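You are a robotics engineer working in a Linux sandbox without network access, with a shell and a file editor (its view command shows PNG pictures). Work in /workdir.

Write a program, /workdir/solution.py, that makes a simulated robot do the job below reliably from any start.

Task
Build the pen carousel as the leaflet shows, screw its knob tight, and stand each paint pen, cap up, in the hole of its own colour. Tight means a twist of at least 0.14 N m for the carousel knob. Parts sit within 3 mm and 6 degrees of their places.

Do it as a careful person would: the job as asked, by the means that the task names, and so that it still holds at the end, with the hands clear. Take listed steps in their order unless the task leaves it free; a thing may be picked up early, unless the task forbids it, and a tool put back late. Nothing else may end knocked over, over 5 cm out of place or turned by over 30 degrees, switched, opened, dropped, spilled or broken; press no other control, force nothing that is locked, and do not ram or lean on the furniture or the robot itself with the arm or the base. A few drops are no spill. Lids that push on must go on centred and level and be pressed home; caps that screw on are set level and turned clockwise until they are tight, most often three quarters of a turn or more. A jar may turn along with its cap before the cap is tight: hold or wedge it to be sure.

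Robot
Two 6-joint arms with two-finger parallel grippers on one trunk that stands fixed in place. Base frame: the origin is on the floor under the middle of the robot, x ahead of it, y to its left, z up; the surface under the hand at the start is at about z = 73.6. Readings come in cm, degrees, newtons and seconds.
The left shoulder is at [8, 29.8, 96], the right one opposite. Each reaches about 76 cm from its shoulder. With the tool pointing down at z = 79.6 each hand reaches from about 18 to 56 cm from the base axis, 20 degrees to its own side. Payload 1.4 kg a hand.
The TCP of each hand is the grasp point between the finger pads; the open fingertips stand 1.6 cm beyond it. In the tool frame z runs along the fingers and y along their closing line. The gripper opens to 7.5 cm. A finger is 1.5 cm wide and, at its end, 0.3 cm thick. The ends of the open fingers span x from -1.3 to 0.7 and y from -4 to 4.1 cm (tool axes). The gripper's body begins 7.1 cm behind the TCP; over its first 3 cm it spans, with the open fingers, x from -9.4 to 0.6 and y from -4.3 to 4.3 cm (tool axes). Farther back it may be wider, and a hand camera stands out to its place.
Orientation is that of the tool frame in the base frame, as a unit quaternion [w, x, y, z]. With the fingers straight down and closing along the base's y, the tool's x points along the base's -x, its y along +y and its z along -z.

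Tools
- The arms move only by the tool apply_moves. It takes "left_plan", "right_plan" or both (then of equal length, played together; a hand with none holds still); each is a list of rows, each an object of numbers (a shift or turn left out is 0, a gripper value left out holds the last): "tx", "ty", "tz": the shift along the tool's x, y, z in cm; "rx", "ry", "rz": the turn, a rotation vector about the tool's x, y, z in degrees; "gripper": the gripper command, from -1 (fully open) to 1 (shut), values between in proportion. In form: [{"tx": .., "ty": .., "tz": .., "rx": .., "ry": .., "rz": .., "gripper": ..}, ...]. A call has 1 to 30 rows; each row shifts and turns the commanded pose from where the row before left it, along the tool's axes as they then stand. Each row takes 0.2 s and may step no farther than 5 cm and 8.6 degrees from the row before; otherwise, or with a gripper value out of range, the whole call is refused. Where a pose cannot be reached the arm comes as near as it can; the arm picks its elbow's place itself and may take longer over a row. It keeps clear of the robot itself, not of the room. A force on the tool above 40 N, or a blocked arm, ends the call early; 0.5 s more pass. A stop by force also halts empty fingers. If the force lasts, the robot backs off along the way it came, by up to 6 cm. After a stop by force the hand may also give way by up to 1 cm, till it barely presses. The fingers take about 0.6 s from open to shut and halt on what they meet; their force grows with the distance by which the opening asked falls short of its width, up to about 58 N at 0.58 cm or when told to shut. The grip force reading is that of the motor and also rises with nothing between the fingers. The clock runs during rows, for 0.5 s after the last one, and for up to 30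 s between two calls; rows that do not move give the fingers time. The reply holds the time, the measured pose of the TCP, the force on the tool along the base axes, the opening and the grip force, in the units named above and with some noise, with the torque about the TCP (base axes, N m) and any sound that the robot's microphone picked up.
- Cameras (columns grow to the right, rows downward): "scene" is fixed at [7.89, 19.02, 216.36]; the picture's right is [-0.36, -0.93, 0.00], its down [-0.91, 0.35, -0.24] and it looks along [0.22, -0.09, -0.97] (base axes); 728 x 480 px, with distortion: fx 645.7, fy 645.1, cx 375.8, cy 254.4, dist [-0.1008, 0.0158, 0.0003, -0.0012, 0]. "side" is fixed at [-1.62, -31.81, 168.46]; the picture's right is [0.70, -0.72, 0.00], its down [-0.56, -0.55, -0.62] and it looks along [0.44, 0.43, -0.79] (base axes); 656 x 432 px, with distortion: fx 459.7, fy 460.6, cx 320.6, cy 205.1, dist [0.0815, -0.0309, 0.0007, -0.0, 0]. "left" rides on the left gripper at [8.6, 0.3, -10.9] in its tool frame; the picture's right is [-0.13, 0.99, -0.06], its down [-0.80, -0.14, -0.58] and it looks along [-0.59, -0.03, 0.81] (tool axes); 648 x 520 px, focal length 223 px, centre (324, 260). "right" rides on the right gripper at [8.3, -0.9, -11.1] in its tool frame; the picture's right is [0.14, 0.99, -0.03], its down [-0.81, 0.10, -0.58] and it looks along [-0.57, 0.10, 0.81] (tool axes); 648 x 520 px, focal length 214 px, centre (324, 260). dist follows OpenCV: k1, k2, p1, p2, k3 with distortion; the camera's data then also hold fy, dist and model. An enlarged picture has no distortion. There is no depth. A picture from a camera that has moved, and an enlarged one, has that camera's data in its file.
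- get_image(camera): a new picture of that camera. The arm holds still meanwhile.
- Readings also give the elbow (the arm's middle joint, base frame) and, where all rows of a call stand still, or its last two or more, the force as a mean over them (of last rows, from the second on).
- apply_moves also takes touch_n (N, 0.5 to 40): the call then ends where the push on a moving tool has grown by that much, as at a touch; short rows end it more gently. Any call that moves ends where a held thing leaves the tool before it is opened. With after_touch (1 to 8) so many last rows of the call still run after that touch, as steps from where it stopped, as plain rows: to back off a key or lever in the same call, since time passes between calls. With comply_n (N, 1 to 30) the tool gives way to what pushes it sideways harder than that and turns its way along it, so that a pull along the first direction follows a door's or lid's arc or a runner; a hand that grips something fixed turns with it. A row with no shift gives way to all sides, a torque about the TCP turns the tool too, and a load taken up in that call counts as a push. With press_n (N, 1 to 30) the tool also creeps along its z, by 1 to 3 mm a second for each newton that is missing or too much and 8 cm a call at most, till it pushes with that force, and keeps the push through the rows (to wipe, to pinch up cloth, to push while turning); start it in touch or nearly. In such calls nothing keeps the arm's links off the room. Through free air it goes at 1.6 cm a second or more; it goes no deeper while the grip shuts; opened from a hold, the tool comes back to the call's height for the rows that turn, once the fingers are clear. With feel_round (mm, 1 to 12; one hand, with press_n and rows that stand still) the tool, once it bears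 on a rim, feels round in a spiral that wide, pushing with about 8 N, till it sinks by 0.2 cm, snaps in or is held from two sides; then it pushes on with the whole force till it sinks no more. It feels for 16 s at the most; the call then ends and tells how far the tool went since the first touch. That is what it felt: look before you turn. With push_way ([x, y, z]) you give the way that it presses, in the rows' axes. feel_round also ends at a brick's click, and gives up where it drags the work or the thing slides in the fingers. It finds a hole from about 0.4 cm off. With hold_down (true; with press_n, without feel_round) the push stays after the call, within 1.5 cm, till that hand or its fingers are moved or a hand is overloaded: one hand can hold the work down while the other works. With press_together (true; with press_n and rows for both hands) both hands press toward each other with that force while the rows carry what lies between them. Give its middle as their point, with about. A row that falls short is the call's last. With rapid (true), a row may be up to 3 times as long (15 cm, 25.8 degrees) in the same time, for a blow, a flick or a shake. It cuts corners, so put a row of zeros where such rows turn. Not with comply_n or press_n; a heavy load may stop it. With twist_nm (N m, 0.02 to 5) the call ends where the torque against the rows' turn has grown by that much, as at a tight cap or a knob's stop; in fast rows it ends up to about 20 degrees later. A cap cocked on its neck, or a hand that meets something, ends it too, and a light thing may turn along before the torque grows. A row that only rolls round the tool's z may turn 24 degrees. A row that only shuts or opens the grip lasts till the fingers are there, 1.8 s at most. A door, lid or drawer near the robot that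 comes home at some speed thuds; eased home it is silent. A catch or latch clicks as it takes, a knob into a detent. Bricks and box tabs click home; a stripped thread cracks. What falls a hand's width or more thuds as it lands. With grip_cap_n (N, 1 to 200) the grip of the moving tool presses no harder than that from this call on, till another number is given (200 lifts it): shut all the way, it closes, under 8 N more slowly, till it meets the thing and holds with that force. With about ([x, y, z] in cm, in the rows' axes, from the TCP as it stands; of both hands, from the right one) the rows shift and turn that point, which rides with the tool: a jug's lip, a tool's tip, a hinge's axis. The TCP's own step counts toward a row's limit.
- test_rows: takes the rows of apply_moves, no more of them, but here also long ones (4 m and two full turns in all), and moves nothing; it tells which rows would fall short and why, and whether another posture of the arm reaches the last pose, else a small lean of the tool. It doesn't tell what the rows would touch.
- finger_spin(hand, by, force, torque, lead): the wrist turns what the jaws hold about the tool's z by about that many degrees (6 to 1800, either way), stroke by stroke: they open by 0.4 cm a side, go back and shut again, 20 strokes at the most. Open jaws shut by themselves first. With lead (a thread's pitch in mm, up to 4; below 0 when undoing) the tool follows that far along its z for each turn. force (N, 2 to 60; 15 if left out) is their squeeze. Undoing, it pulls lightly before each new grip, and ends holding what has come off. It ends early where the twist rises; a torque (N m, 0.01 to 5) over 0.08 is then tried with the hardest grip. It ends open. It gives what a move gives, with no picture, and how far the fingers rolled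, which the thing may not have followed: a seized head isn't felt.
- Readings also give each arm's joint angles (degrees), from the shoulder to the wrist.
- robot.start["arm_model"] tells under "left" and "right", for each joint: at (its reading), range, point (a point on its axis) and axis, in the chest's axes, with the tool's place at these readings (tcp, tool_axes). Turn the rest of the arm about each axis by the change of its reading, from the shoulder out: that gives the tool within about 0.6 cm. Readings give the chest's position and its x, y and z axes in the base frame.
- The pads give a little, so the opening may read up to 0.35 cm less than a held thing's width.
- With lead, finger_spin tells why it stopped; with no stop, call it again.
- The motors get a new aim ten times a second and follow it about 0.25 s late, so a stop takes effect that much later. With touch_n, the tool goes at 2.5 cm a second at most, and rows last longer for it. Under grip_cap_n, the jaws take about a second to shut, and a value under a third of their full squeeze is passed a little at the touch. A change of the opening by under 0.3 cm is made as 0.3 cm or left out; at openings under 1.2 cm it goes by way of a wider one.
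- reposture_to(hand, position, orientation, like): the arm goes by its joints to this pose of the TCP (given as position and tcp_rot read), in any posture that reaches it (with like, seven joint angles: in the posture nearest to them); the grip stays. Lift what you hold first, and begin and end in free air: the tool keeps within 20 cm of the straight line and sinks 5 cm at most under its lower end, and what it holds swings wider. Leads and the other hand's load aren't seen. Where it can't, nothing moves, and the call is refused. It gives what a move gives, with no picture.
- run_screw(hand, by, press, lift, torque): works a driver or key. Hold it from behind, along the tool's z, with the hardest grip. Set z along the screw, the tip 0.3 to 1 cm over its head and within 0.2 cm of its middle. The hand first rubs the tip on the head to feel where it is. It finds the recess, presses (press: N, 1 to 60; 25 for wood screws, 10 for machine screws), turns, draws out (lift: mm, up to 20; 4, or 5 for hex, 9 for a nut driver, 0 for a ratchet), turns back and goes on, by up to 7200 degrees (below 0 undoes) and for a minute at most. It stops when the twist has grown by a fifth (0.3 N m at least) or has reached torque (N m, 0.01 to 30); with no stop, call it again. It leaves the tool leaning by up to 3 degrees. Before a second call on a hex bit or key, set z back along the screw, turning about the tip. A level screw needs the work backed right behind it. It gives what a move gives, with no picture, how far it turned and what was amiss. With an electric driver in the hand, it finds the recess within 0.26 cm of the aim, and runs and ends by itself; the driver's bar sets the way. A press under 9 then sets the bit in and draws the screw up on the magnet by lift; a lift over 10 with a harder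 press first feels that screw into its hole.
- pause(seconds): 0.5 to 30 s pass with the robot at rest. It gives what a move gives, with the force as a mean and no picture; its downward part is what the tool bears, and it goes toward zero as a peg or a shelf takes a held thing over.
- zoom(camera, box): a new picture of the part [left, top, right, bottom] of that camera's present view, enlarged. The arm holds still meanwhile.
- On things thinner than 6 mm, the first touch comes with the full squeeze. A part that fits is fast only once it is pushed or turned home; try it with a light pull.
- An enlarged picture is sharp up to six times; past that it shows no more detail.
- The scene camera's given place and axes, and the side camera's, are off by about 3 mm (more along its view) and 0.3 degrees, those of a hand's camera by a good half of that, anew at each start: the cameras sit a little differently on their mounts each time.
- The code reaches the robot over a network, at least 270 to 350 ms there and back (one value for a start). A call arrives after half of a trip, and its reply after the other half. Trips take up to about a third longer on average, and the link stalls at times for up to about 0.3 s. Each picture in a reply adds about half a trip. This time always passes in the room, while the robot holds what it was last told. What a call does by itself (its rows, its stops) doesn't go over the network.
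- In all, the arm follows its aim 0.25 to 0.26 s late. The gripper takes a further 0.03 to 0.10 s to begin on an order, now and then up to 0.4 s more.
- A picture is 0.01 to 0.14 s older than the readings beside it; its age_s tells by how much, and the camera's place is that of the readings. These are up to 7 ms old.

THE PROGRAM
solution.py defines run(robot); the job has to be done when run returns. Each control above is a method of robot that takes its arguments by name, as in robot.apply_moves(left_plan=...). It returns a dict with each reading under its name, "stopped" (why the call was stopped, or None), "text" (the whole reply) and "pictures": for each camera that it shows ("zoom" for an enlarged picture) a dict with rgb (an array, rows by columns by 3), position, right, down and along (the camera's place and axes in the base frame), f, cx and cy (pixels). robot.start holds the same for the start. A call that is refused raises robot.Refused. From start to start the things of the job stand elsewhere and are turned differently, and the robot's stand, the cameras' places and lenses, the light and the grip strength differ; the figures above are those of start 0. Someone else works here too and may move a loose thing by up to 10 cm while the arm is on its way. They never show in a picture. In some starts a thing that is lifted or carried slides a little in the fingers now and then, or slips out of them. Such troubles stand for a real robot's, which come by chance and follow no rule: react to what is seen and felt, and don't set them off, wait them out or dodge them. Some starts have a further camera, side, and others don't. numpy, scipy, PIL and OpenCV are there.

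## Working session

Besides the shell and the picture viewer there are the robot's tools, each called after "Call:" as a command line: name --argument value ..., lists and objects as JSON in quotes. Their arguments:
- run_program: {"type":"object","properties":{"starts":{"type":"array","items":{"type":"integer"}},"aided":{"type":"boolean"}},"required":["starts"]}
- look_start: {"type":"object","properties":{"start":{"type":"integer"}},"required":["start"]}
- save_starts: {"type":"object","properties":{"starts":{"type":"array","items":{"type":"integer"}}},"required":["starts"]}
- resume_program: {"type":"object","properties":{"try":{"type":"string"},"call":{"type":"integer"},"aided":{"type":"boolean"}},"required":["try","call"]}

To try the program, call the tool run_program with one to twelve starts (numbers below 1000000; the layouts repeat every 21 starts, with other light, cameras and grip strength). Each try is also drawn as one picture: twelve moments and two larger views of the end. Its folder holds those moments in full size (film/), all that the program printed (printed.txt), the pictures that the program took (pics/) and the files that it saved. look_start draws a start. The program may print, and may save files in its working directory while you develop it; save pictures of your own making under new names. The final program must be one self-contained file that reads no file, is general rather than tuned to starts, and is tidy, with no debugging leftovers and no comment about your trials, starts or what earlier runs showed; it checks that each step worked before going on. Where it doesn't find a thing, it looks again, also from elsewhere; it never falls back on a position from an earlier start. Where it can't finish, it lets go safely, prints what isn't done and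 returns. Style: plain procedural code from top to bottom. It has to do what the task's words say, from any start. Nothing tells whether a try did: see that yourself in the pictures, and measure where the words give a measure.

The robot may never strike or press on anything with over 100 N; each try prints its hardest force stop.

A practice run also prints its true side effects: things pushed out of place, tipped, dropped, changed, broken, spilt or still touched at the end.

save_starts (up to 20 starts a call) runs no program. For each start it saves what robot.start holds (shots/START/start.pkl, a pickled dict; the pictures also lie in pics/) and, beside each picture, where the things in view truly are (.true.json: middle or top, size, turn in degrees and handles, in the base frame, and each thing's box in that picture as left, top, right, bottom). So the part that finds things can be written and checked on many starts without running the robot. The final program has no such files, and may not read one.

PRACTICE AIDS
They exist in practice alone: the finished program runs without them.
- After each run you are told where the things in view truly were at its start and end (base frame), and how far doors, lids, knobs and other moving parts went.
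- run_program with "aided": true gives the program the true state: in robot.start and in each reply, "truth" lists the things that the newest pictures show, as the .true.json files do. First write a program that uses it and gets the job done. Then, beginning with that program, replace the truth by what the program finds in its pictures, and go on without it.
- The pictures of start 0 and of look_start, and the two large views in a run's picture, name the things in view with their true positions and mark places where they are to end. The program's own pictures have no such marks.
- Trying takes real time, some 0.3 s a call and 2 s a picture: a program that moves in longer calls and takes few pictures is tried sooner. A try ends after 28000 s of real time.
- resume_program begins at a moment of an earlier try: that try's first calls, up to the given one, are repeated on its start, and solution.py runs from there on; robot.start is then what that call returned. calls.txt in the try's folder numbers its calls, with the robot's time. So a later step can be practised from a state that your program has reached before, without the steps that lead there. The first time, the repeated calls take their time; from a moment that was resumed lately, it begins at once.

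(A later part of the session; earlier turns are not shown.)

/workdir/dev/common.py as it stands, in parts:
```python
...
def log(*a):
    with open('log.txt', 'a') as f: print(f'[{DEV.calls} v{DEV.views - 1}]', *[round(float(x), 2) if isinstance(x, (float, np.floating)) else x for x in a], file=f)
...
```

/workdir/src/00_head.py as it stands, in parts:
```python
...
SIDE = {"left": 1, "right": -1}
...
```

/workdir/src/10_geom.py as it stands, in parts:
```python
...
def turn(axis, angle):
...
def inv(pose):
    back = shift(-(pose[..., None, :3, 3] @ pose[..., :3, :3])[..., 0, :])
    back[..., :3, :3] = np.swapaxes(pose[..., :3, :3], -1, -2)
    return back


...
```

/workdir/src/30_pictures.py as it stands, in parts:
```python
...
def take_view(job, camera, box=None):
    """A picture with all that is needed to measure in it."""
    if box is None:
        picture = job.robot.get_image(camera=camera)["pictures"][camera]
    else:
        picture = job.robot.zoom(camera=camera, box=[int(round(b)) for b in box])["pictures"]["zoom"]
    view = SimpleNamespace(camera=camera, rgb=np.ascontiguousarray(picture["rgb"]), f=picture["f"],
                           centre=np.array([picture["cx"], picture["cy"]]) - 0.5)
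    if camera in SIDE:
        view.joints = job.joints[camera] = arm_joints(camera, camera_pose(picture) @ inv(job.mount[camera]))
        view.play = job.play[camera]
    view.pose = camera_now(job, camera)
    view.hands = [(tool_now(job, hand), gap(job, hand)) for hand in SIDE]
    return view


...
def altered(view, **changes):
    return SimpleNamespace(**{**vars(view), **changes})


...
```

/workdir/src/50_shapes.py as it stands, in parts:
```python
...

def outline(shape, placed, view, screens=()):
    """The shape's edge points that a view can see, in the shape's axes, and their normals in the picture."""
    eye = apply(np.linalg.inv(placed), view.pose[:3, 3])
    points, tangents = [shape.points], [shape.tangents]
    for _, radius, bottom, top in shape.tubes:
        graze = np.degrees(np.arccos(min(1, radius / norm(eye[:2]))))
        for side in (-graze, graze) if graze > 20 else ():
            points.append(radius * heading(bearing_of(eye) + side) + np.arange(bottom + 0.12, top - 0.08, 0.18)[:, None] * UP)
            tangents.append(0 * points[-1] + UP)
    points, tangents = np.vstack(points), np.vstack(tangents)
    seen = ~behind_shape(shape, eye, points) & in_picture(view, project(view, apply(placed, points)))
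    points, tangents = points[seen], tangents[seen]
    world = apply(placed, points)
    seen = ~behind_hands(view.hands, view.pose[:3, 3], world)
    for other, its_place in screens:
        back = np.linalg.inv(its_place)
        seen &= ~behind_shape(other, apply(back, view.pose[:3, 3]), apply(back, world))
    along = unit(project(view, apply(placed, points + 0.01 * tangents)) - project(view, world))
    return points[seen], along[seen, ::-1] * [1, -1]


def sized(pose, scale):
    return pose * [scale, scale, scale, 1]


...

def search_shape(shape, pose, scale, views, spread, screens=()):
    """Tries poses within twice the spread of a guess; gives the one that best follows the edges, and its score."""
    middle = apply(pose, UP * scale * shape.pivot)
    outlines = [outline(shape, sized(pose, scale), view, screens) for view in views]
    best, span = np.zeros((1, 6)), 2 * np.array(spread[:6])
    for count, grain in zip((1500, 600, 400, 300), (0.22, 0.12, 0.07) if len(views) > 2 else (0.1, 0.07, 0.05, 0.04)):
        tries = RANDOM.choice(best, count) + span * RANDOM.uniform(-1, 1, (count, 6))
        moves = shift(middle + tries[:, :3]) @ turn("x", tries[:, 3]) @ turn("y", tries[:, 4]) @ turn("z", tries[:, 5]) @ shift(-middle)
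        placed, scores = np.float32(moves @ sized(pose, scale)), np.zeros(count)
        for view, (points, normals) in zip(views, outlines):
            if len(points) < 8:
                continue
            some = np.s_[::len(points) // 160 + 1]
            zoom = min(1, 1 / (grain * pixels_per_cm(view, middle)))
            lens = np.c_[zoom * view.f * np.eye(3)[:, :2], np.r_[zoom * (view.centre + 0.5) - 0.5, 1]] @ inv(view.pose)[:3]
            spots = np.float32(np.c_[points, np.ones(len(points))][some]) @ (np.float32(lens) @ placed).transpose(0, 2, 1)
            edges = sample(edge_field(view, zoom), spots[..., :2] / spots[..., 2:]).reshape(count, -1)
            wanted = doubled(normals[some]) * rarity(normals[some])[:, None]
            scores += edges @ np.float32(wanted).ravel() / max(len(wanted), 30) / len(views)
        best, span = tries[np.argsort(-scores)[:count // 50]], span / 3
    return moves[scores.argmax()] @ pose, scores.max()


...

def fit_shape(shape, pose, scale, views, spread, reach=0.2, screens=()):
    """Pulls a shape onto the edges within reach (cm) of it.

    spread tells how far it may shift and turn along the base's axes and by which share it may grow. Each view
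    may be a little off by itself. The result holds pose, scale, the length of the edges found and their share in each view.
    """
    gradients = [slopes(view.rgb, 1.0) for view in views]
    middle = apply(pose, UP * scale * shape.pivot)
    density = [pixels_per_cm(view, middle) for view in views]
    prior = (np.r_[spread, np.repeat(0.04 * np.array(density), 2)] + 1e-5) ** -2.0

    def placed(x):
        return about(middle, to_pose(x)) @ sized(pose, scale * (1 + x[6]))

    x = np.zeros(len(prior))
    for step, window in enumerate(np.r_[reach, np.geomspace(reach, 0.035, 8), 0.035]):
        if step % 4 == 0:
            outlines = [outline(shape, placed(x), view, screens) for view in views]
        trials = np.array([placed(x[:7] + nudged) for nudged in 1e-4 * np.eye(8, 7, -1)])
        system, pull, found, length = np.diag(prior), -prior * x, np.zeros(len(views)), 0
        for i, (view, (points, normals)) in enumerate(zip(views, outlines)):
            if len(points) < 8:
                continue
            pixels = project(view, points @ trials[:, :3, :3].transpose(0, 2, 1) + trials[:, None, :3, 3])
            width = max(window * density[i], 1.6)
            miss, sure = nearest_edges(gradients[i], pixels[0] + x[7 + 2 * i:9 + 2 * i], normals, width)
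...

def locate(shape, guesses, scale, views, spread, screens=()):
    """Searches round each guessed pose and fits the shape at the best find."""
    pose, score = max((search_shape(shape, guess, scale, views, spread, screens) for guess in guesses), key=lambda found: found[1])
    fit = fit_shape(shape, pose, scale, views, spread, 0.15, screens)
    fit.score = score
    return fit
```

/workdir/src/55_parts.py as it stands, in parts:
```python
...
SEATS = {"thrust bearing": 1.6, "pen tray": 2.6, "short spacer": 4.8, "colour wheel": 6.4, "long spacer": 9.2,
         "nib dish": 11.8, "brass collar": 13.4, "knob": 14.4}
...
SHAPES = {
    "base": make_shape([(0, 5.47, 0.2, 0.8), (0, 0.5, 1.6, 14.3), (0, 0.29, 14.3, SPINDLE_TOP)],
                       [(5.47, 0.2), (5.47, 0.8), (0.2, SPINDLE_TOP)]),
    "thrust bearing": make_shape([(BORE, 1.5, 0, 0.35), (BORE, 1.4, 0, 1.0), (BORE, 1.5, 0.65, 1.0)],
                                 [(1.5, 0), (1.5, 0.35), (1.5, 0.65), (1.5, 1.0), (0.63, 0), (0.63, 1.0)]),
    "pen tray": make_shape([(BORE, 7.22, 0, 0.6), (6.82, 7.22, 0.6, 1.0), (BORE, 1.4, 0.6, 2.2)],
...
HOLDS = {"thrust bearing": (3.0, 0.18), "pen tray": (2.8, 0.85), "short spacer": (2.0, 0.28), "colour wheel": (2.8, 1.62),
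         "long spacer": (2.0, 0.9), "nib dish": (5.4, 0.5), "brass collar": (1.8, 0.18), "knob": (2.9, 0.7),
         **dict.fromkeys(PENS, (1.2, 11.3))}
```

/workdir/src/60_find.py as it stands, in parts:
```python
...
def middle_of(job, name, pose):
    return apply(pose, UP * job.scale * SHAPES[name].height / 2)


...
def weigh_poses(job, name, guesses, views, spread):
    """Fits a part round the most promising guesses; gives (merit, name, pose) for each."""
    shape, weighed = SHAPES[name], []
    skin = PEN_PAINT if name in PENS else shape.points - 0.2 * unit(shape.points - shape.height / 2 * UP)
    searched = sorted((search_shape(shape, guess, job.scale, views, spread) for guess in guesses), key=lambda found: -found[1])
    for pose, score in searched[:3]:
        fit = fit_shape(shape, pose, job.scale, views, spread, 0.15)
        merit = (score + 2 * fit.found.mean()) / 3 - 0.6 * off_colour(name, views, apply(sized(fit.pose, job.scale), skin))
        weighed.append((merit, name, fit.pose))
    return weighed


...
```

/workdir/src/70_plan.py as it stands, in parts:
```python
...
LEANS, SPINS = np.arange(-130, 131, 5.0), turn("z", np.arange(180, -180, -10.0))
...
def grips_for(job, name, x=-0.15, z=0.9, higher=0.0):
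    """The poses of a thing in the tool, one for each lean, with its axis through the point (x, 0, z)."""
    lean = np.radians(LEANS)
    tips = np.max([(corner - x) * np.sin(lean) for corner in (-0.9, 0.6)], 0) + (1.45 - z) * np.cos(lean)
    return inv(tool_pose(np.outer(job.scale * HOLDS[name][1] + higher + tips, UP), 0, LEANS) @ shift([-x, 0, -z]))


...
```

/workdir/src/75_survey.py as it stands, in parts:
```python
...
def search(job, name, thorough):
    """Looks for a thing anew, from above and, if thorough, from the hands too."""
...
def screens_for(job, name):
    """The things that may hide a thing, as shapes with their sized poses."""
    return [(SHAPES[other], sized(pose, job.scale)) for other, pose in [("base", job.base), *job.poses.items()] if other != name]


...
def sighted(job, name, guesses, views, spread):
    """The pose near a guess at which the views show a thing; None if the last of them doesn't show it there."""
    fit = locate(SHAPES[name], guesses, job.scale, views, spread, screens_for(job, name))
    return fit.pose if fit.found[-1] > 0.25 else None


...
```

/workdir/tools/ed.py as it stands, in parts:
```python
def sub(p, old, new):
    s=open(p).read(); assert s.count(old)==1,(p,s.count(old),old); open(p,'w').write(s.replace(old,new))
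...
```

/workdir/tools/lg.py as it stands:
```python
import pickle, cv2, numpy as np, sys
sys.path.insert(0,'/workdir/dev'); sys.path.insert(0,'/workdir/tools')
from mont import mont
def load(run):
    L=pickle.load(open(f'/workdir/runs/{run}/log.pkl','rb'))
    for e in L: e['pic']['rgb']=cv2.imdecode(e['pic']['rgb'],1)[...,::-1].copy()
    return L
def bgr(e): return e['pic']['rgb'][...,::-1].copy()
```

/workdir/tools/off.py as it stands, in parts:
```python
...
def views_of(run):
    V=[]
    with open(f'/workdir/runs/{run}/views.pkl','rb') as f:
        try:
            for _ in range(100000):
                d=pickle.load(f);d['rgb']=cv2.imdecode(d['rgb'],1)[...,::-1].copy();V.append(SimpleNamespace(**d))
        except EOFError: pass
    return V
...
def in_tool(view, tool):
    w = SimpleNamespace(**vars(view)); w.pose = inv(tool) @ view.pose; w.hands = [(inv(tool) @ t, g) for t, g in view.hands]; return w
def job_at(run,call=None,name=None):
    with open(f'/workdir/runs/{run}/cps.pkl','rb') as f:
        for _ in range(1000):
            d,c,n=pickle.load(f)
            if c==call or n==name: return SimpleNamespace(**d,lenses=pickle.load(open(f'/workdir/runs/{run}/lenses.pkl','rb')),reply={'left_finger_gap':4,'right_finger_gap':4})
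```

```bash
cd /workdir && cat dev/common.py dev/d1.py tools/off.py tools/t38.py tools/ed.py tools/mk.sh tools/ev.sh
```

```text
# ---- dev helpers
import pickle, time, faulthandler, resource, os, traceback
np.set_printoptions(precision=2, suppress=True, linewidth=200)
try: resource.setrlimit(resource.RLIMIT_CPU, (900, 920))
except ValueError: pass
_fh = open('hang.txt', 'w')
def watchdog(seconds): faulthandler.dump_traceback_later(seconds, exit=True, file=_fh)
watchdog(9000)
DEV = SimpleNamespace(calls=0, views=0, truth={}, t0=time.time(), job=None, aim=None)
def log(*a):
    with open('log.txt', 'a') as f: print(f'[{DEV.calls} v{DEV.views - 1}]', *[round(float(x), 2) if isinstance(x, (float, np.floating)) else x for x in a], file=f)
class Proxy:
    def __init__(s, robot): s.r = robot; s.start = robot.start; s.Refused = robot.Refused
    def __getattr__(s, name):
        def call(**kw):
            r = getattr(s.r, name)(**kw); DEV.calls += 1
            for t in r.get('truth') or []: DEV.truth[t['name'].replace(' paint', '')] = dict(t, at=DEV.calls)
            if 'left_position' in r:
                with open('moves.txt', 'a') as f:
                    for h in SIDE:
                        if h + '_plan' in kw or kw.get('hand') == h:
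                            more = {k: v for k, v in r.items() if not k.startswith(('left_', 'right_', 'chest')) and k not in ('t', 'text', 'pictures', 'stopped', 'truth') and 'joints allow' not in k}
                            print(DEV.calls, h[0], len(kw.get(h + '_plan', [])), {k: v for k, v in kw.items() if 'plan' not in k} or '', r[h + '_position'], 'lag', (DEV.job.command[h] - read_pose(r, h))[:3, 3], 'F', r.get(h + '_mean force', r[h + '_force']), 'M', r[h + '_wrist_torque'], 'gap', r[h + '_finger_gap'], r[h + '_gripper_force'], ('miss', apply(tool_at(DEV.job, h, read_pose(r, h)), DEV.aim[1]) - apply(*DEV.aim))[1] if DEV.aim else '', r['stopped'] or '', more or '', file=f)
                            if r['stopped'] or more: log('  !!', r['stopped'], more)
            return r
        return call
_take_view = take_view
def take_view(job, camera, box=None):
    view = _take_view(job, camera, box)
    d = dict(vars(view)); d['rgb'] = cv2.imencode('.jpg', view.rgb[..., ::-1], [cv2.IMWRITE_JPEG_QUALITY, 97, cv2.IMWRITE_JPEG_SAMPLING_FACTOR, cv2.IMWRITE_JPEG_SAMPLING_FACTOR_444])[1]; d['tag'] = DEV.calls; d['truth'] = dict(DEV.truth)
    with open('views.pkl', 'ab') as f: pickle.dump(d, f)
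    view.index = DEV.views; DEV.views += 1
    return view
def checkpoint(job, name):
    with open('cps.pkl', 'ab') as f: pickle.dump(({k: v for k, v in vars(job).items() if k not in ('robot', 'lenses', 'reply')}, DEV.calls, name), f)
def restore(robot, run, call):
    job = SimpleNamespace(robot=Proxy(robot), lenses=pickle.load(open(f'/workdir/runs/{run}/lenses.pkl', 'rb')), reply=robot.start); DEV.job = job
    pickle.dump(job.lenses, open('lenses.pkl', 'wb'))
    with open(f'/workdir/runs/{run}/cps.pkl', 'rb') as f:
        for _ in range(1000):
            d, DEV.calls, name = pickle.load(f)
            if DEV.calls == call: vars(job).update(d); return job
def vs_truth(name, pose):
    t = DEV.truth.get(name)
    return f"truth d{middle_of(DEV.job, name, pose) - t['centre']} tilt {t['tilt']}" if t and t['at'] == DEV.calls else ''
def spy(after=None, before=None):
    def deco(name):
        f = globals()[name]
        def g(*a, **k):
            pre = before(*a, **k) if before else None
            r = f(*a, **k)
            if after: after(r, pre, *a, **k)
            return r
        globals()[name] = g
    return deco
def _lean(g): return round(np.degrees(np.arctan2(-g[0, 2], -g[2, 2])))
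def _new(job, pre, robot): job.robot = Proxy(robot); DEV.job = job; pickle.dump(job.lenses, open('lenses.pkl', 'wb'))
spy(_new)('new_job')
DEV.fits = []
spy(lambda r, pre, *a, **k: DEV.fits.append(r))('locate')
spy(lambda r, pre, *a: log('bundle miss', r[1], len(a[2])))('adjust_bundle')
spy(lambda r, pre, job: (checkpoint(job, 'survey'), log('survey', r, r and (to_six(job.base), round(job.scale, 3), job.mat_edges, [n for n in [*SEATS, *PENS] if n not in job.poses]))))('survey')
spy(lambda r, pre, job, n, f: log('done' if r else 'FAILED', n, 'tries', job.setbacks, 'cpu', time.process_time(), 'wall', time.time() - DEV.t0, 'MB', resource.getrusage(0).ru_maxrss // 1000),
    lambda job, n, f: (checkpoint(job, n), log('BRING', n, f.__name__)))('bring')
spy(lambda r, pre, job, n, goals: log(' plan', r[0] and (r[0].hand, _lean(r[0].grip), round(float(r[0].cost), 1), round(float(r[0].room), 1), r[1].holder, r[1].pose[:3, 3])))('plan_move')
spy(lambda r, pre, job, n, guesses, views, spread: log('  sighted' if r is not None else '  UNSEEN', n, views[-1].camera[0], DEV.fits[-1].found, 'moved', middle_of(job, n, DEV.fits[-1].pose) - middle_of(job, n, guesses[0]), to_six(inv(guesses[0]) @ DEV.fits[-1].pose)[3:], vs_truth(n, DEV.fits[-1].pose)))('sighted')
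spy(lambda r, pre, job, load, view, spreads: log('  grip' if load.grip is DEV.fits[-3].pose else '  GRIP', np.array([f.found[0] for f in DEV.fits[-3:]]), np.array([round(f.length, 1) for f in DEV.fits[-3:]]), 'moved', (tool_now(job, load.hand) @ (load.grip - pre))[:3, 3], to_six(load.grip @ inv(pre))[3:], 'gap', gap(job, load.hand), vs_truth(load.name, tool_now(job, load.hand) @ load.grip)), lambda job, load, *a: load.grip)('measure_grip')
spy(lambda r, pre, job, hand, tool, foot: log('  lowered' if r else '  STUCK', DEV.calls - pre, apply(tool_now(job, hand), foot) - apply(tool, foot)), lambda *a: DEV.calls)('lower')
spy(lambda r, pre, job, hand, tool: r or log('  BLOCKED', (tool_now(job, hand) - tool)[:3, 3]))('reach_down')
spy(lambda r, pre, *a, **k: r or log('  NO TRAVEL'))('travel')
spy(lambda r, pre, job, hold: r or log('  NO PICK gap', gap(job, hold.hand)))('pick_up')
spy(lambda r, pre, job, n, thorough: log(' SEARCH', n, thorough, n in job.poses and (job.poses[n][:3, 3], job.poses[n][:3, 2], vs_truth(n, job.poses[n]))), lambda job, n, t: checkpoint(job, 'search'))('search')
spy(lambda r, pre, job, hand, stroke, force: log('  final twist', r, force))('final_twist')
spy(lambda r, pre, job: log('tightened', r, DEV.calls - pre[1]), lambda job: (checkpoint(job, 'tighten'), DEV.calls))('tighten')
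spy(lambda r, pre, job: log('  wheel turned', None if r is None else to_six(r)[5]))('follow_wheel')
spy(lambda r, pre, job: (checkpoint(job, 'end'), log('END', r)))('do_job')
def _aim(a): DEV.aim = a
spy(lambda *a, **k: _aim(None), lambda job, hand, pose, within, point=(0, 0, 0): _aim((pose, point)))('sink_to')
spy(lambda *a, **k: _aim(None), lambda job, hand, tool, foot: _aim((tool, foot)))('lower')
spy(lambda *a, **k: _aim(None), lambda job, hand, tool, foot: _aim((tool, foot)))('ease_in')
spy(lambda r, pre, job, hand, tool, foot: log('  eased' if r else '  MISSED', DEV.calls - pre, apply(tool_now(job, hand), foot) - apply(tool, foot)), lambda *a: DEV.calls)('ease_in')
import fcntl, ctypes
_lock = open('/tmp/heavy%d.lock' % (os.getpid() % 2), 'w')
def _unlock(*a, **k): ctypes.CDLL('libc.so.6').malloc_trim(0); fcntl.flock(_lock, fcntl.LOCK_UN)
for _n in ('calibrate', 'measure_base', 'find_pens', 'find_parts', 'plan_move'): spy(_unlock, lambda *a, **k: fcntl.flock(_lock, fcntl.LOCK_EX))(_n)


# ---- dev: drop things on purpose and record views
def drop(job, name, rng, lo=0.1, hi=1.0):
    if name not in job.poses: return
    goals = home_sites(job, name) if name in SEATS or job.poses.get('colour wheel', job.base)[2, 3] > job.mat_z + 3 else [site_at(job, name, job.base @ shift([-7, 0, 3]))]
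    hold, site = plan_move(job, name, goals)
    if hold is None or not pick_up(job, hold): return
    h2 = best_holds(job, hold.hand, name, site, hold.grip[None])[0]
    way = route(job, hold.hand, aim_of(job, hold.hand), lifted(h2.tool, site.clear), gap(job, hold.hand), hold)
    if way is None: return let_go(job, hold.hand)
    steps = in_steps([job.command[hold.hand], *reading_for(job, hold.hand, np.array(way))], 3.0)
    k = int(rng.uniform(lo, hi) * len(steps))
    first = max(k - 20, 0)
    if first: send(job, hold.hand, steps[:first])
    rows = []
    for i, pose in enumerate(steps[first:k + 3], first):
        change = np.round(to_six(inv(job.command[hold.hand]) @ pose) * ROW_GRAIN) / ROW_GRAIN
        rows.append(dict(zip(("tx", "ty", "tz", "rx", "ry", "rz"), change.tolist())))
        if i >= k: rows[-1]['gripper'] = -1
        job.command[hold.hand] = job.command[hold.hand] @ to_pose(change)
    take_readings(job, job.robot.apply_moves(**{hold.hand + '_plan': rows}))
    if job.reply['stopped']: job.command[hold.hand] = read_pose(job.reply, hold.hand)
    log('DROP', name, k, len(steps), (tool_at(job, hold.hand, steps[min(k, len(steps) - 1)]) @ hold.grip)[:3, 3])
def record(job, tag):
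    for hand in SIDE: park(job, hand)
    a = DEV.views
    overviews(job); whole_view(job); tour(job, [*RANDOM.uniform(-3, 3, 2), 3])
    job.span = (a, DEV.views); checkpoint(job, tag)
    for n in [*SEATS, *PENS]:
        if n not in job.poses and n in DEV.truth: log('DROP rest', n, DEV.truth[n]['centre'], DEV.truth[n]['tilt'], DEV.calls - DEV.truth[n]['at'])
def run(robot):
    job = new_job(robot)
    survey(job)
    rng = np.random.default_rng(int(job.scale * 1e5))
    pens = list(rng.permutation(PENS))
    if rng.uniform() < 0.4:
        for name in ['thrust bearing', 'short spacer', 'long spacer', 'brass collar', 'knob', 'nib dish']: drop(job, name, rng)
        record(job, 'rec1')
        for name in ['pen tray', 'colour wheel']: drop(job, name, rng)
        for name in pens[:5]: drop(job, str(name), rng, 0.05, 0.8)
        record(job, 'rec2')
    else:
        for name in list(SEATS)[:4]: bring(job, name, home_sites)
        for name in list(SEATS)[4:]: drop(job, name, rng, 0.5)
        record(job, 'rec1')
        follow_wheel(job)
        for name in pens[:6]: bring(job, str(name), home_sites)
        for name in pens[6:]: drop(job, str(name), rng, 0.05)
        record(job, 'rec2')
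import sys,glob,time,pickle; sys.path.insert(0,'/workdir/tools')
import numpy as np
from lg import load,mont
np.set_printoptions(precision=2, suppress=True, linewidth=200)
for _f in sorted(glob.glob('/workdir/src/[0-8]*.py')): exec(compile(open(_f).read(),_f,'exec'))
from scipy.spatial.transform import Rotation
def rpose(h,r):
    q=r[h+'_tcp_rot'];P=shift(r[h+'_position']);P[:3,:3]=Rotation.from_quat(list(q[1:])+[q[0]]).as_matrix();return P
def survey_data(i,calibrated=True):
    L=load(f'S{i}');job=SimpleNamespace(mount={'scene':camera_pose(L[0]['pic'])},z=75.,scale=1.)
    for h in SIDE:
        M=[inv(rpose(h,e['read']))@camera_pose(e['pic']) for e in L if e['cam']==h and e['tag']=='cal']
        job.mount[h]=M[0]@to_pose(np.mean([to_six(inv(M[0])@m) for m in M],0))
    V=[];last={'left':75,'right':-75};play={}
    for e in L[1:]:
        c=e['pic'];v=SimpleNamespace(camera=e['cam'],rgb=c['rgb'],pose=camera_pose(c),f=c['f'],centre=np.array([c['cx'],c['cy']])-.5,tag=e['tag'],hands=[])
        if v.camera in SIDE:
            h=v.camera;v.joints=arm_joints(h,v.pose@inv(job.mount[h]))
            if e['tag']=='cal': play[h]=np.sign(v.joints[0]-last[h]);last[h]=v.joints[0]
            v.play=play[h]
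        V.append(v)
    T={t['name']:t for t in L[0]['truth']}
    if calibrated:
        u=pickle.load(open(f'/workdir/runs/S{i}/cal.pkl','rb'))
        for v,p in zip(V,view_poses(job,V,u)):
            v.pose=p
            if v.camera in SIDE: v.hands=[(p@inv(job.mount[v.camera]),7.5)]
        job.errors=dict(zip(SIDE,u[:-6].reshape(2,-1)))
    return job,V,T
def views_of(run):
    V=[]
    with open(f'/workdir/runs/{run}/views.pkl','rb') as f:
        try:
            for _ in range(100000):
                d=pickle.load(f);d['rgb']=cv2.imdecode(d['rgb'],1)[...,::-1].copy();V.append(SimpleNamespace(**d))
        except EOFError: pass
    return V
def B(v): return v.rgb[...,::-1].copy()
def rectify(v,P,a,b,ra,rb,k=40,off=(0,0,0),gamma=0.6):
    A,Bb=np.meshgrid(np.arange(ra[0],ra[1],1/k),np.arange(rb[0],rb[1],1/k))
    pts=np.zeros(A.shape+(3,))+off;pts[...,a]=A;pts[...,b]=Bb
    im=np.uint8(255*(sample(B(v),project(v,apply(P,pts)))/255.)**gamma)
    for x in range(ra[0],ra[1]):
        cv2.putText(im,str(x),(int((x-ra[0])*k),10),0,.4,(0,0,255),1)
        for y in range(rb[0],rb[1]): cv2.circle(im,(int((x-ra[0])*k),int((y-rb[0])*k)),3 if x==y==0 else 1,(0,0,255),-1)
    for y in range(rb[0],rb[1]): cv2.putText(im,str(y),(0,int((y-rb[0])*k)+4),0,.4,(0,0,255),1)
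    return im
def draw(v,shape,pose,scale=1.,im=None,off=0,col=(0,0,255),screens=()):
    im=B(v) if im is None else im
    p,n=outline(shape,sized(pose,scale),v,screens)
    for u in project(v,apply(sized(pose,scale),p))+off: cv2.circle(im,(int(u[0]*16),int(u[1]*16)),18,col,-1,cv2.LINE_AA,4)
    return im
def tri(obs):
    A=np.zeros((3,3));b=np.zeros(3)
    for v,u in obs:
        w=rays(v,u);M=np.eye(3)-np.outer(w,w);A+=M;b+=M@v.pose[:3,3]
    p=np.linalg.solve(A,b);return p,np.array([norm(project(v,p)-u) for v,u in obs])
def in_tool(view, tool):
    w = SimpleNamespace(**vars(view)); w.pose = inv(tool) @ view.pose; w.hands = [(inv(tool) @ t, g) for t, g in view.hands]; return w
def job_at(run,call=None,name=None):
    with open(f'/workdir/runs/{run}/cps.pkl','rb') as f:
        for _ in range(1000):
            d,c,n=pickle.load(f)
            if c==call or n==name: return SimpleNamespace(**d,lenses=pickle.load(open(f'/workdir/runs/{run}/lenses.pkl','rb')),reply={'left_finger_gap':4,'right_finger_gap':4})
from off import *
cases=[c for c in pickle.load(open('/tmp/pencases.pkl','rb')) if not (c[0]=='020_start50' and c[1][-1]>123)]
def mg(name,sc,g,vs,hyps):
    sh=altered(SHAPES[name],pivot=11.8); best=0; out=g
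    for slide,side,pivot,margin in hyps:
        f=locate(sh,[g],sc,vs,[slide,side,slide,5*side,pivot,5*side,0])
        if margin==1: g=f.pose
        if f.found.max()>.22 and f.length>best*margin: out,best=f.pose,f.length
    return out
A=[(.15,.15,.6,1),(.5,.15,.4,1.18),(.5,.15,10,1.18)]
rules={'c3':([(.2,.15,.8,1),(.5,.03,.4,1.1),(.1,.03,10,1.1),(.5,.03,5,1.1)],2,[(.2,.15,.8,1),(.5,.03,.4,1.1),(.1,.03,10,1.1),(.5,.03,5,1.1)]),
'c1':([(.2,.15,.8,1),(.5,.03,.4,1.1),(.3,.03,8,1.1)],2,[(.2,.15,.8,1),(.5,.03,.4,1.05),(.3,.03,8,1.05)]),
'c2':([(.2,.15,.8,1),(.5,.03,.4,1.08),(.1,.03,10,1.08),(.5,.03,5,1.08)],2,[(.2,.15,.8,1),(.5,.03,.4,1.04),(.1,.03,10,1.04),(.5,.03,5,1.04)]),
'old':(A,1,[(.03,.03,.12,1),(.5,.03,.4,1.18),(.5,.03,10,1.18)]),
'joint':(A,2,[(.15,.1,.6,1),(.5,.1,.4,1.03),(.5,.1,10,1.06)]),
'joint2':([(.2,.15,.8,1),(.5,.15,.4,1.1),(.3,.15,8,1.1)],2,[(.2,.1,1,1),(.5,.1,.4,1.05),(.3,.1,8,1.05)]),
'joint3':([(.2,.15,.8,1),(.5,.15,.4,1.18),(.5,.15,10,1.18)],2,[(.25,.15,1,1),(.5,.15,.4,1.06),(.5,.15,10,1.06)]),
}
for label in sys.argv[1:]:
    h1,n,h2=rules[label]
    for kind in ('plain','slide','swing'):
        rng=np.random.default_rng(2);E=[]
        for run,cur,name,sc,vs,g in cases:
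            fw=np.cross([0,1,0],g[:3,2]); piv=apply(g,11.8*sc*UP)
            g0=shift(fw*rng.normal(0,.25)+rng.normal(0,.06,3))@about(piv,to_pose(np.r_[0,0,0,rng.normal(0,[.6,1,.6])]))@g
            if kind=='slide': g0=shift(g[:3,2]*rng.uniform(.3,.8))@g0
            if kind=='swing': g0=about(piv,turn('y',rng.choice([-1,1])*rng.uniform(4,12)))@g0
            g1=mg(name,sc,g0,vs[:1],h1); g2=mg(name,sc,g1,vs[-n:],h2)
            E.append([norm((x-g)[:3,3]) for x in (g0,g1,g2)])
        E=np.array(E); print(label,kind,'median',np.median(E,0),'>0.15',(E>.15).sum(0),'>0.6',(E>.6).sum(0),len(E),[c[2][:5] for c,e in zip(cases,E) if e[2]>.15][:8],flush=True)
def sub(p, old, new):
    s=open(p).read(); assert s.count(old)==1,(p,s.count(old),old); open(p,'w').write(s.replace(old,new))
def between(p,a,b,new):
    s=open(p).read(); i=s.index(a); j=s.index(b,i) if b else len(s); open(p,'w').write(s[:i]+new+s[j:])
#!/bin/sh
cd /workdir; cat src/[0-8]*.py dev/common.py "$@" > solution.py; python3 -m py_compile solution.py
#!/bin/bash
# notable events of runs
for r in "$@"; do echo "== $r"; /workdir/tools/lg.sh $r 150 | sed 's/; the commanded pose.*//' | awk '/BRING/{b=$4" "$5} /FAILED|MISSED|DROP|STUCK|UNSEEN|NO |SEARCH|twist|tight|BLOCKED|left the tool|END|survey False|blocked|tries [2-9]/{print b": "$0}'; done
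```

```bash
cd /workdir && cat tools/t37.py; echo ------; cat tools/t26.py; echo -----; cat tools/t36.py; ls runs | tr '\n' ' '; ls /tmp/*.pkl; df -h /workdir | tail -1
```

```text
# collect pen-in-hand cases with a reference grip from a joint fit of all views of that carry
from off import *
import re
cases=[]
for run,last in (('020_start42',300),('020_start50',123),('021_start55',999),('021_start58',999),('021_start59',999),('021_start61',999)):
    V=views_of(run); L=open(f'../runs/{run}/log.txt').read().split('\n'); name=None; cur=[]
    job=job_at(run,name='survey')
    for l in L:
        m=re.search(r'BRING (\w+ pen)',l)
        if m: name=m[1]; job=job_at(run,name=name)
        if ' plan ' in l or 'MISSED' in l or 'STUCK' in l: cur=[]
        m=re.search(r'v(\d+)\]\s+(grip|GRIP)',l)
        if m and name: cur.append(int(m[1]))
        m=re.search(r'v(\d+)\]\s+sighted colour wheel [lr]',l)
        if m and name and not (run=='021_start61' and name=='pink pen'):
            v=V[int(m[1])];hi=list(SIDE).index(v.camera);tool=v.hands[hi][0]
            fw=locate(SHAPES['colour wheel'],[job.poses['colour wheel']],job.scale,[v],[0.1,0.1,0.05,0,0,2.5,0],screens_for(job,'colour wheel'))
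            hole=apply(fw.pose,job.scale*HOLES[PENS.index(name)]); g=inv(tool)@shift(hole+(1.7 if run<'021' else .8)*UP); g=shift([0,-apply(g,11.8*job.scale*UP)[1],0])@g
            vs=[altered(in_tool(V[i],V[i].hands[hi][0]),hands=[(np.eye(4),1.72)],truth=None) for i in cur[-2:]]
            sh=altered(SHAPES[name],pivot=11.8)
            f=max((locate(sh,[g],job.scale,vs,[0.25,0.1,0.25,.7,1.2,.7,0]) for _ in range(6)),key=lambda f:f.length)
            cases.append((run,cur[-2:],name,job.scale,vs,f.pose))
pickle.dump(cases,open('/tmp/pencases.pkl','wb'));print(len(cases))
ims=[]
for run,cur,name,sc,vs,g in cases:
    v=vs[-1];a,z=np.meshgrid(np.linspace(-1,1,30),np.arange(14.5,-1.5,-0.03))
    Q=spun_like(g,np.eye(4)); side=unit(np.cross(g[:3,2],g[:3,3]-v.pose[:3,3])); fw=np.cross(g[:3,2],side)
    pts=g[:3,3]+sc*(z[...,None]*g[:3,2]+a[...,None]*side+0.6*fw)
    im=sample(B(v),project(v,pts))
    for zz in (0,9.5,12.3,13.5): y=int((14.5-zz)/0.03); cv2.line(im,(0,y),(9,y),(0,0,255))
    ims.append(im)
cv2.imwrite('../v/a.png',np.hstack(ims))
------
from off import *
D=[]
for run,I,lean,sc,name,gp in (('016_start0',[40,41,45,46],45,.999,'thrust bearing',2.86),('016_start1',[40,41,44,46],50,.999,'thrust bearing',2.82),('016_start11',[40,41],50,1.038,'thrust bearing',2.96)):
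    V=views_of(run);job=SimpleNamespace(scale=sc)
    g=grips_for(job,name)[list(LEANS).index(lean)]
    for i in I:
        v=V[i];tool=min([t for t,o in v.hands],key=lambda t:norm((t-v.pose)[:3,3]));w=in_tool(v,tool);w.hands=[(np.eye(4),gp+.6)]
        D.append((w,g,sc,tool,v.truth[name]))
def sh(z0,z1,z2,z3,r,b,c):
    return make_shape([(BORE,r,z0,z1),(BORE,c,z1,z2),(BORE,r,z2,z3)],[(r,z0),(r,z1),(r,z2),(r,z3),(b,z0),(b,z3)])
job=SimpleNamespace(scale=1)
for p in [(0,.35,.65,1,1.5,.65,1.4)]:
    s=SHAPES[name];out=[]
    for w,g,sc,tool,t in D:
        F=[fit_shape(s,shift(RANDOM.normal(0,[.15,.03,.15]))@g,sc,[w],[.2,.1,.2,.7,2,.7,0],.15) for _ in range(12)]
        f=max(F,key=lambda f:f.length);out.append(f.found[0])
        if p[1]==.35 and p[5]==.65:
            L=[locate(s,[g],sc,[w],[sl,.1,sl,.7,pv,.7,0]) for sl,pv in ((.15,.6),(.15,.6),(.5,.4),(.5,10))]
            print(f.found,round(f.length,1),(f.pose-g)[:3,3],to_six(f.pose@inv(g))[4].round(1),middle_of(job,name,tool@f.pose)-t['centre'],[round(l.length,1) for l in L])
    print(p,np.array(out),np.mean(out))
-----
from off import *
ims=[]
for s in (51,52,55,56,58,59,61):
    run=f'021_start{s}';V=views_of(run);job=job_at(run,name='rec2');S=V[job.span[0]:job.span[0]+9]
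    g=apply(job.base,grid(np.arange(-24,22,.11),np.arange(-44,44,.11)))+1*UP
    im=np.zeros(g.shape,np.uint8);best=np.full(g.shape[:2],1e9)
    for v in S:
        p=project(v,g);d=norm(p-[364,240])+1e9*~in_picture(v,p);m=d<best;im[m]=sample(B(v),p)[m];best=np.minimum(best,d)
    im=np.ascontiguousarray(im.transpose(1,0,2)[::-1,::-1]);cv2.putText(im,str(s),(5,30),0,1,(0,0,255),2);ims.append(im)
ims.append(0*im)
cv2.imwrite('../v/a.png',np.vstack([np.hstack(ims[i:i+2]) for i in range(0,8,2)]))
002_start0 003_start0 004_start0 005_start0 005_start1 005_start5 006_start21 006_start22 006_start23 006_start24 006_start25 006_start26 006_start27 006_start28 006_start29 006_start30 006_start31 006_start32 007_start33 007_start34 007_start35 007_start36 007_start37 007_start38 007_start39 007_start40 008_start0 008_start1 008_start5 009_start0 010_start0 011_start0 012_start0 013_start0 014_start0 015_start0 015_start1 015_start5 016_start0 016_start1 016_start11 017_start0 017_start11 018_start11 019_start42 019_start43 019_start44 019_start45 019_start46 019_start47 019_start48 019_start49 020_start42 020_start50 021_start51 021_start52 021_start55 021_start56 021_start58 021_start59 021_start61 S21 S22 S23 S24 S25 S26 S27 S28 S29 S30 S31 S32 S33 S34 S35 S36 S37 S38 S39 S40 /tmp/jv.pkl
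/tmp/pencases.pkl
/dev/vda        252G  4.5G   77G   6% /
```

```bash
cd /workdir && cat > /tmp/e.py <<'EOF'
import sys; sys.path.insert(0,'/workdir/tools')
from ed import *
p='src/50_shapes.py'
sub(p,'def outline(shape, placed, view, screens=()):','def outline(shape, placed, view):')
sub(p,'for other, its_place in screens:','for other, its_place in view.screens:')
sub(p,'def search_shape(shape, pose, scale, views, spread, screens=()):','def search_shape(shape, pose, scale, views, spread):')
sub(p,'outline(shape, sized(pose, scale), view, screens)','outline(shape, sized(pose, scale), view)')
sub(p,'reach=0.2, screens=()):','reach=0.2):')
sub(p,'outline(shape, placed(x), view, screens)','outline(shape, placed(x), view)')
sub(p,'def locate(shape, guesses, scale, views, spread, screens=()):','def locate(shape, guesses, scale, views, spread):')
sub(p,'views, spread, screens) for guess','views, spread) for guess')
sub(p,'spread, 0.15, screens)','spread, 0.15)')
p='src/30_pictures.py'
sub(p,'''centre=np.array([picture["cx"], picture["cy"]]) - 0.5)''','''centre=np.array([picture["cx"], picture["cy"]]) - 0.5, screens=[])''')
p='src/75_survey.py'
sub(p,'fit = locate(SHAPES[name], guesses, job.scale, views, spread, screens_for(job, name))','fit = locate(SHAPES[name], guesses, job.scale, [altered(view, screens=screens_for(job, name)) for view in views], spread)')
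p='tools/off.py'
sub(p,"V.append(SimpleNamespace(**d))","d.setdefault('screens',[]);V.append(SimpleNamespace(**d))")
sub(p,"tag=e['tag'],hands=[])","tag=e['tag'],hands=[],screens=[])")
sub(p,"p,n=outline(shape,sized(pose,scale),v,screens)","p,n=outline(shape,sized(pose,scale),altered(v,screens=list(screens) or v.screens))")
EOF
python3 /tmp/e.py; grep -n "screens" src/*.py; grep -n "grip\b\|GRIP\|plan\|BRING" runs/020_start42/log.txt | head -40
```

```text
src/30_pictures.py:23:                           centre=np.array([picture["cx"], picture["cy"]]) - 0.5, screens=[])
src/50_shapes.py:41:    for other, its_place in view.screens:
src/75_survey.py:101:def screens_for(job, name):
src/75_survey.py:112:    fit = locate(SHAPES[name], guesses, job.scale, [altered(view, screens=screens_for(job, name)) for view in views], spread)
src/80_handle.py:53:    screens, spin = [(shape, back @ pose) for shape, pose in screens_for(job, load.name)], 0.7 + 2 * (load.name == "colour wheel")
src/80_handle.py:55:    fits = [locate(shape, [load.grip], job.scale, [view], [slide, doubt, slide, spin, pivot, spin, 0], screens)
3:[66 v37] BRING thrust bearing home_sites
4:[66 v37]  plan ('right', 45, 0.6, 1.0, 'base', array([46.58, 10.13, 76.51]))
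6:[78 v40]   grip [0.71 0.71 0.71] [16.9 17.4 16.9] moved [0.06 0.05 0.06] [ 0.46 -0.03  0.66] gap 2.83 truth d[-0.01 -0.06  0.11] tilt 1
7:[80 v41]   grip [0.65 0.64 0.67] [17.1 16.5 17.2] moved [ 0.04  0.04 -0.01] [ 0.92 -0.05  0.83] gap 2.83 truth d[-0.01 -0.01  0.13] tilt 1
11:[89 v42] BRING pen tray home_sites
12:[89 v42]  plan ('left', 50, 0.1, 2.0, 'base', array([46.58, 10.13, 77.51]))
14:[103 v45]   grip [0.64 0.64 0.63] [37.8 38.1 37.4] moved [ 0.03 -0.07  0.02] [-0.86  0.35 -0.58] gap 2.66 truth d[ 0.19 -0.32  0.12] tilt 2
15:[105 v46]   grip [0.63 0.63 0.64] [36.4 36.6 37. ] moved [ 0.02 -0.01  0.01] [ 1.32 -0.09  1.14] gap 2.66 truth d[ 0.23 -0.27  0.18] tilt 1
20:[117 v47] BRING short spacer home_sites
21:[117 v47]  plan ('right', 45, 0.2, 2.4, 'base', array([46.59, 10.13, 79.71]))
23:[131 v50]   grip [0.69 0.69 0.69] [8.2 8.7 7.8] moved [-0.03  0.09  0.09] [ 0.44 -0.84 -0.55] gap 1.88 truth d[ 0.14 -0.24  0.1 ] tilt 1
24:[133 v51]   GRIP [0.62 0.65 0.67] [6.9 8.4 8.1] moved [-0.04 -0.02  0.01] [-1.01  0.1  -0.98] gap 1.88 truth d[ 0.04 -0.27  0.1 ] tilt 0
29:[145 v52] BRING colour wheel home_sites
30:[145 v52]  plan ('left', 35, 0.0, 3.0, 'base', array([46.59, 10.13, 81.31]))
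32:[160 v55]   grip [0.7 0.7 0.7] [114.9 115.2 113.4] moved [0.08 0.04 0.14] [-0.91 -1.24 -1.07] gap 2.69 truth d[ 0.21 -0.28  0.44] tilt 1
33:[162 v56]   grip [0.69 0.69 0.69] [113.1 113.5 113.4] moved [ 0.   -0.01  0.02] [ 0.04 -0.09  0.01] gap 2.69 truth d[ 0.23 -0.26  0.34] tilt 1
37:[171 v57] BRING long spacer home_sites
38:[171 v57]  plan ('right', 35, 0.0, 3.0, 'base', array([46.6 , 10.13, 84.11]))
40:[187 v60]   grip [0.74 0.74 0.75] [11.7 11.7 12. ] moved [0.09 0.17 0.32] [1.09 1.29 1.15] gap 1.9 truth d[ 0.   -0.17  0.09] tilt 2
41:[189 v61]   grip [0.71 0.72 0.72] [11.5 11.1 10.7] moved [ 0.03  0.04 -0.02] [0.34 0.1  0.44] gap 1.9 truth d[ 0.09 -0.11  0.09] tilt 1
45:[198 v62] BRING nib dish home_sites
46:[198 v62]  plan ('right', 35, 0.0, 3.0, 'base', array([46.6 , 10.13, 86.72]))
48:[210 v65]   grip [0.78 0.79 0.79] [34.2 33.6 34.2] moved [ 0.01 -0.04 -0.11] [-0.27 -1.89 -0.55] gap 5.15 truth d[ 0.03 -0.23  0.17] tilt 1
49:[212 v66]   grip [0.77 0.78 0.78] [34.  33.8 33.9] moved [ 0.01  0.03 -0.01] [ 0.01 -0.06 -0.02] gap 5.15 truth d[ 0.02 -0.18  0.16] tilt 0
53:[222 v67] BRING brass collar home_sites
54:[222 v67]  plan ('left', 40, 0.8, 2.7, 'base', array([46.61, 10.13, 88.32]))
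56:[236 v70]   grip [0.7  0.67 0.71] [7.  8.1 7. ] moved [ 0.34 -0.14  0.03] [ 0.26  0.94 -0.63] gap 1.68 truth d[ 0.28 -0.42  0.1 ] tilt 1
57:[238 v71]   grip [0.66 0.68 0.63] [6.8 7.2 6.8] moved [ 0.05 -0.05 -0.02] [0.4  0.05 0.6 ] gap 1.68 truth d[ 0.34 -0.42  0.16] tilt 1
61:[245 v72] BRING knob home_sites
62:[245 v72]  plan ('left', 35, 0.0, 2.3, 'base', array([46.61, 10.14, 90.02]))
64:[257 v75]   grip [0.64 0.62 0.63] [13.5 13.2 13.2] moved [ 0.25 -0.04  0.22] [-0.52 -0.27 -0.48] gap 2.91 
65:[259 v76]   grip [0.6  0.61 0.62] [12.4 11.4 12.3] moved [ 0.05 -0.03 -0.03] [1.08 0.15 1.39] gap 2.91 
75:[379 v79] BRING blue pen home_sites
76:[379 v79]  plan ('right', 50, 0.0, 2.6, 'colour wheel', array([40.85, 10.93, 78.12]))
80:[392 v83]   grip [0.84 0.84 0.85] [26.4 26.7 26.2] moved [0.28 0.21 0.14] [ 0.76 -0.71  0.54] gap 1.18 truth d[ 0.18 -0.26  0.14] tilt 0
81:[394 v84]   grip [0.81 0.83 0.84] [25.5 25.1 25.5] moved [ 0.01  0.02 -0.01] [-1.4  -0.15 -1.21] gap 1.18 truth d[ 0.2  -0.26  0.09] tilt 1
86:[403 v85] BRING teal pen home_sites
87:[403 v85]  plan ('right', 45, 0.0, 1.4, 'colour wheel', array([41.22,  7.96, 78.13]))
91:[416 v89]   grip [0.63 0.72 0.75] [23.2 22.9 24.9] moved [0.1  0.03 0.1 ] [-0.52  0.9  -0.94] gap 1.18 truth d[ 0.03 -0.43  0.1 ] tilt 2
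92:[418 v90]   grip [0.62 0.66 0.67] [21.9 21.4 22.3] moved [-0.06 -0.07 -0.01] [-0.92  0.1  -0.62] gap 1.18 truth d[ 0.03 -0.66  0.13] tilt 2
```

```bash
cd /workdir/tools && export OPENBLAS_NUM_THREADS=1 && cat > t39.py <<'EOF'
# collect ring-in-hand cases
from off import *
import re
cases=[]
for run in [f'019_start{s}' for s in range(42,50)]+['020_start42','020_start50','021_start55','021_start58','021_start59','021_start61']:
    V=views_of(run); L=open(f'../runs/{run}/log.txt').read().split('\n'); name=None; cur=[]
    for l in L:
        m=re.search(r'BRING (.*) \w+_sites',l)
        if m: name=m[1]; job=job_at(run,name=name)
        m=re.search(r"plan \('\w+', (-?\d+)",l)
        if m: cur=[]; lean=int(m[1])
        m=re.search(r'v(\d+)\]\s+(grip|GRIP)',l)
        if m and name in SEATS:
            cur.append(int(m[1]))
            if len(cur)==2:
                v=V[cur[1]];hi=list(SIDE).index(v.camera)
                vs=[altered(in_tool(V[i],V[i].hands[hi][0]),hands=[(np.eye(4),V[i].hands[hi][1]+.6)],truth=None,screens=[(s,inv(V[i].hands[hi][0])@p) for s,p in screens_for(job,name)]) for i in cur]
                g=grips_for(job,name)[np.argmin(abs(LEANS-lean))]
                sh=altered(SHAPES[name],pivot=HOLDS[name][1]+.5)
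                gs=[g@turn('z',a) for a in range(0,30,5)] if name=='colour wheel' else [g]*6
                sp=.7+2*(name=='colour wheel')
                f=max((locate(sh,[x],job.scale,vs,[0.25,0.12,0.25,sp,1.2,sp,0]) for x in gs),key=lambda f:f.length)
                t=v.truth.get(name)
                print(run,name,lean,(f.pose-g)[:3,3],f.found,t and middle_of(job,name,v.hands[hi][0]@f.pose)-t['centre'])
                cases.append((run,cur[:],name,job.scale,vs,f.pose))
pickle.dump(cases,open('/tmp/ringcases.pkl','wb'));print(len(cases))
EOF
timeout 500 python3 t39.py
```

```text
020_start42 thrust bearing 45 [ 0.01 -0.01 -0.  ] [0.71 0.66] [-0.06 -0.07  0.15]
020_start42 pen tray 50 [0.09 0.01 0.08] [0.61 0.62] [ 0.2  -0.23  0.17]
020_start42 short spacer 45 [-0.11 -0.01 -0.04] [0.69 0.65] [ 0.04 -0.28  0.1 ]
020_start42 colour wheel 35 [-0.1   0.01  0.04] [0.7  0.69] [ 0.23 -0.25  0.33]
020_start42 long spacer 35 [-0.47 -0.01 -0.21] [0.75 0.72] [ 0.07 -0.14  0.1 ]
020_start42 nib dish 35 [ 0.11 -0.   -0.05] [0.79 0.78] [ 0.01 -0.2   0.18]
020_start42 brass collar 40 [-0.11 -0.    0.08] [0.69 0.69] [ 0.21 -0.32  0.2 ]
020_start42 knob 35 [-0.18 -0.01  0.04] [0.62 0.63] None
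020_start50 thrust bearing 50 [ 0.22  0.01 -0.05] [0.76 0.73] [-0.49  0.24 -0.22]
020_start50 pen tray 50 [ 0.11  0.02 -0.09] [0.64 0.65] [-0.58  0.2  -0.16]
020_start50 short spacer 40 [-0.1   0.   -0.04] [0.71 0.73] [-0.52  0.18 -0.16]
020_start50 colour wheel 35 [-0.43 -0.04  0.46] [0.71 0.71] [-0.61  0.15  0.01]
020_start50 long spacer 35 [-0.1  -0.03  0.08] [0.73 0.71] [-0.44  0.26 -0.26]
020_start50 nib dish 20 [-0.09 -0.03 -0.11] [0.83 0.82] [-0.57  0.25 -0.2 ]
020_start50 brass collar 35 [-0.07 -0.04  0.11] [0.71 0.71] [-0.52  0.21 -0.22]
020_start50 knob 40 [-0.18 -0.03 -0.06] [0.64 0.61] None
021_start55 thrust bearing 50 [-0.01  0.03  0.31] [0.53 0.53] [0.19 0.16 0.14]
021_start55 pen tray 45 [0.05 0.   0.08] [0.59 0.6 ] [ 0.01 -0.06  0.37]
021_start55 short spacer 40 [ 0.43 -0.02 -0.25] [0.73 0.67] [-0.07 -0.1   0.39]
021_start55 colour wheel 35 [-0.03 -0.03  0.04] [0.64 0.64] [ 0.1  -0.1   0.55]
021_start58 thrust bearing -25 [-0.1  -0.03  0.21] [0.66 0.62] [-0.24 -0.39 -0.06]
021_start58 pen tray 50 [ 0.02 -0.02  0.08] [0.59 0.64] [-0.2  -0.49  0.07]
021_start58 short spacer 30 [-0.04 -0.03 -0.04] [0.66 0.72] [-0.11 -0.49  0.  ]
021_start58 colour wheel 35 [-0.09 -0.04 -0.04] [0.72 0.71] [-0.02 -0.48  0.29]
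021_start59 thrust bearing 50 [-0.05  0.05  0.09] [0.66 0.66] [ 0.86  0.12 -0.14]
021_start59 pen tray 45 [ 0.03 -0.02 -0.04] [0.61 0.62] [ 0.56 -0.08 -0.04]
021_start59 short spacer 40 [ 0.17  0.03 -0.08] [0.74 0.75] [ 0.6   0.   -0.14]
021_start59 colour wheel 35 [-0.05  0.03  0.06] [0.67 0.67] [ 0.66 -0.1   0.1 ]
021_start61 thrust bearing -25 [-0.13 -0.01  0.04] [0.66 0.63] [ 0.06 -0.02 -0.07]
021_start61 pen tray 50 [ 0.14 -0.02 -0.05] [0.63 0.65] [ 0.05  0.07 -0.05]
021_start61 short spacer 40 [ 0.09 -0.01  0.14] [0.69 0.72] [ 0.15  0.12 -0.06]
021_start61 colour wheel 35 [-0.   -0.03 -0.04] [0.71 0.71] [0.11 0.08 0.12]
32
```

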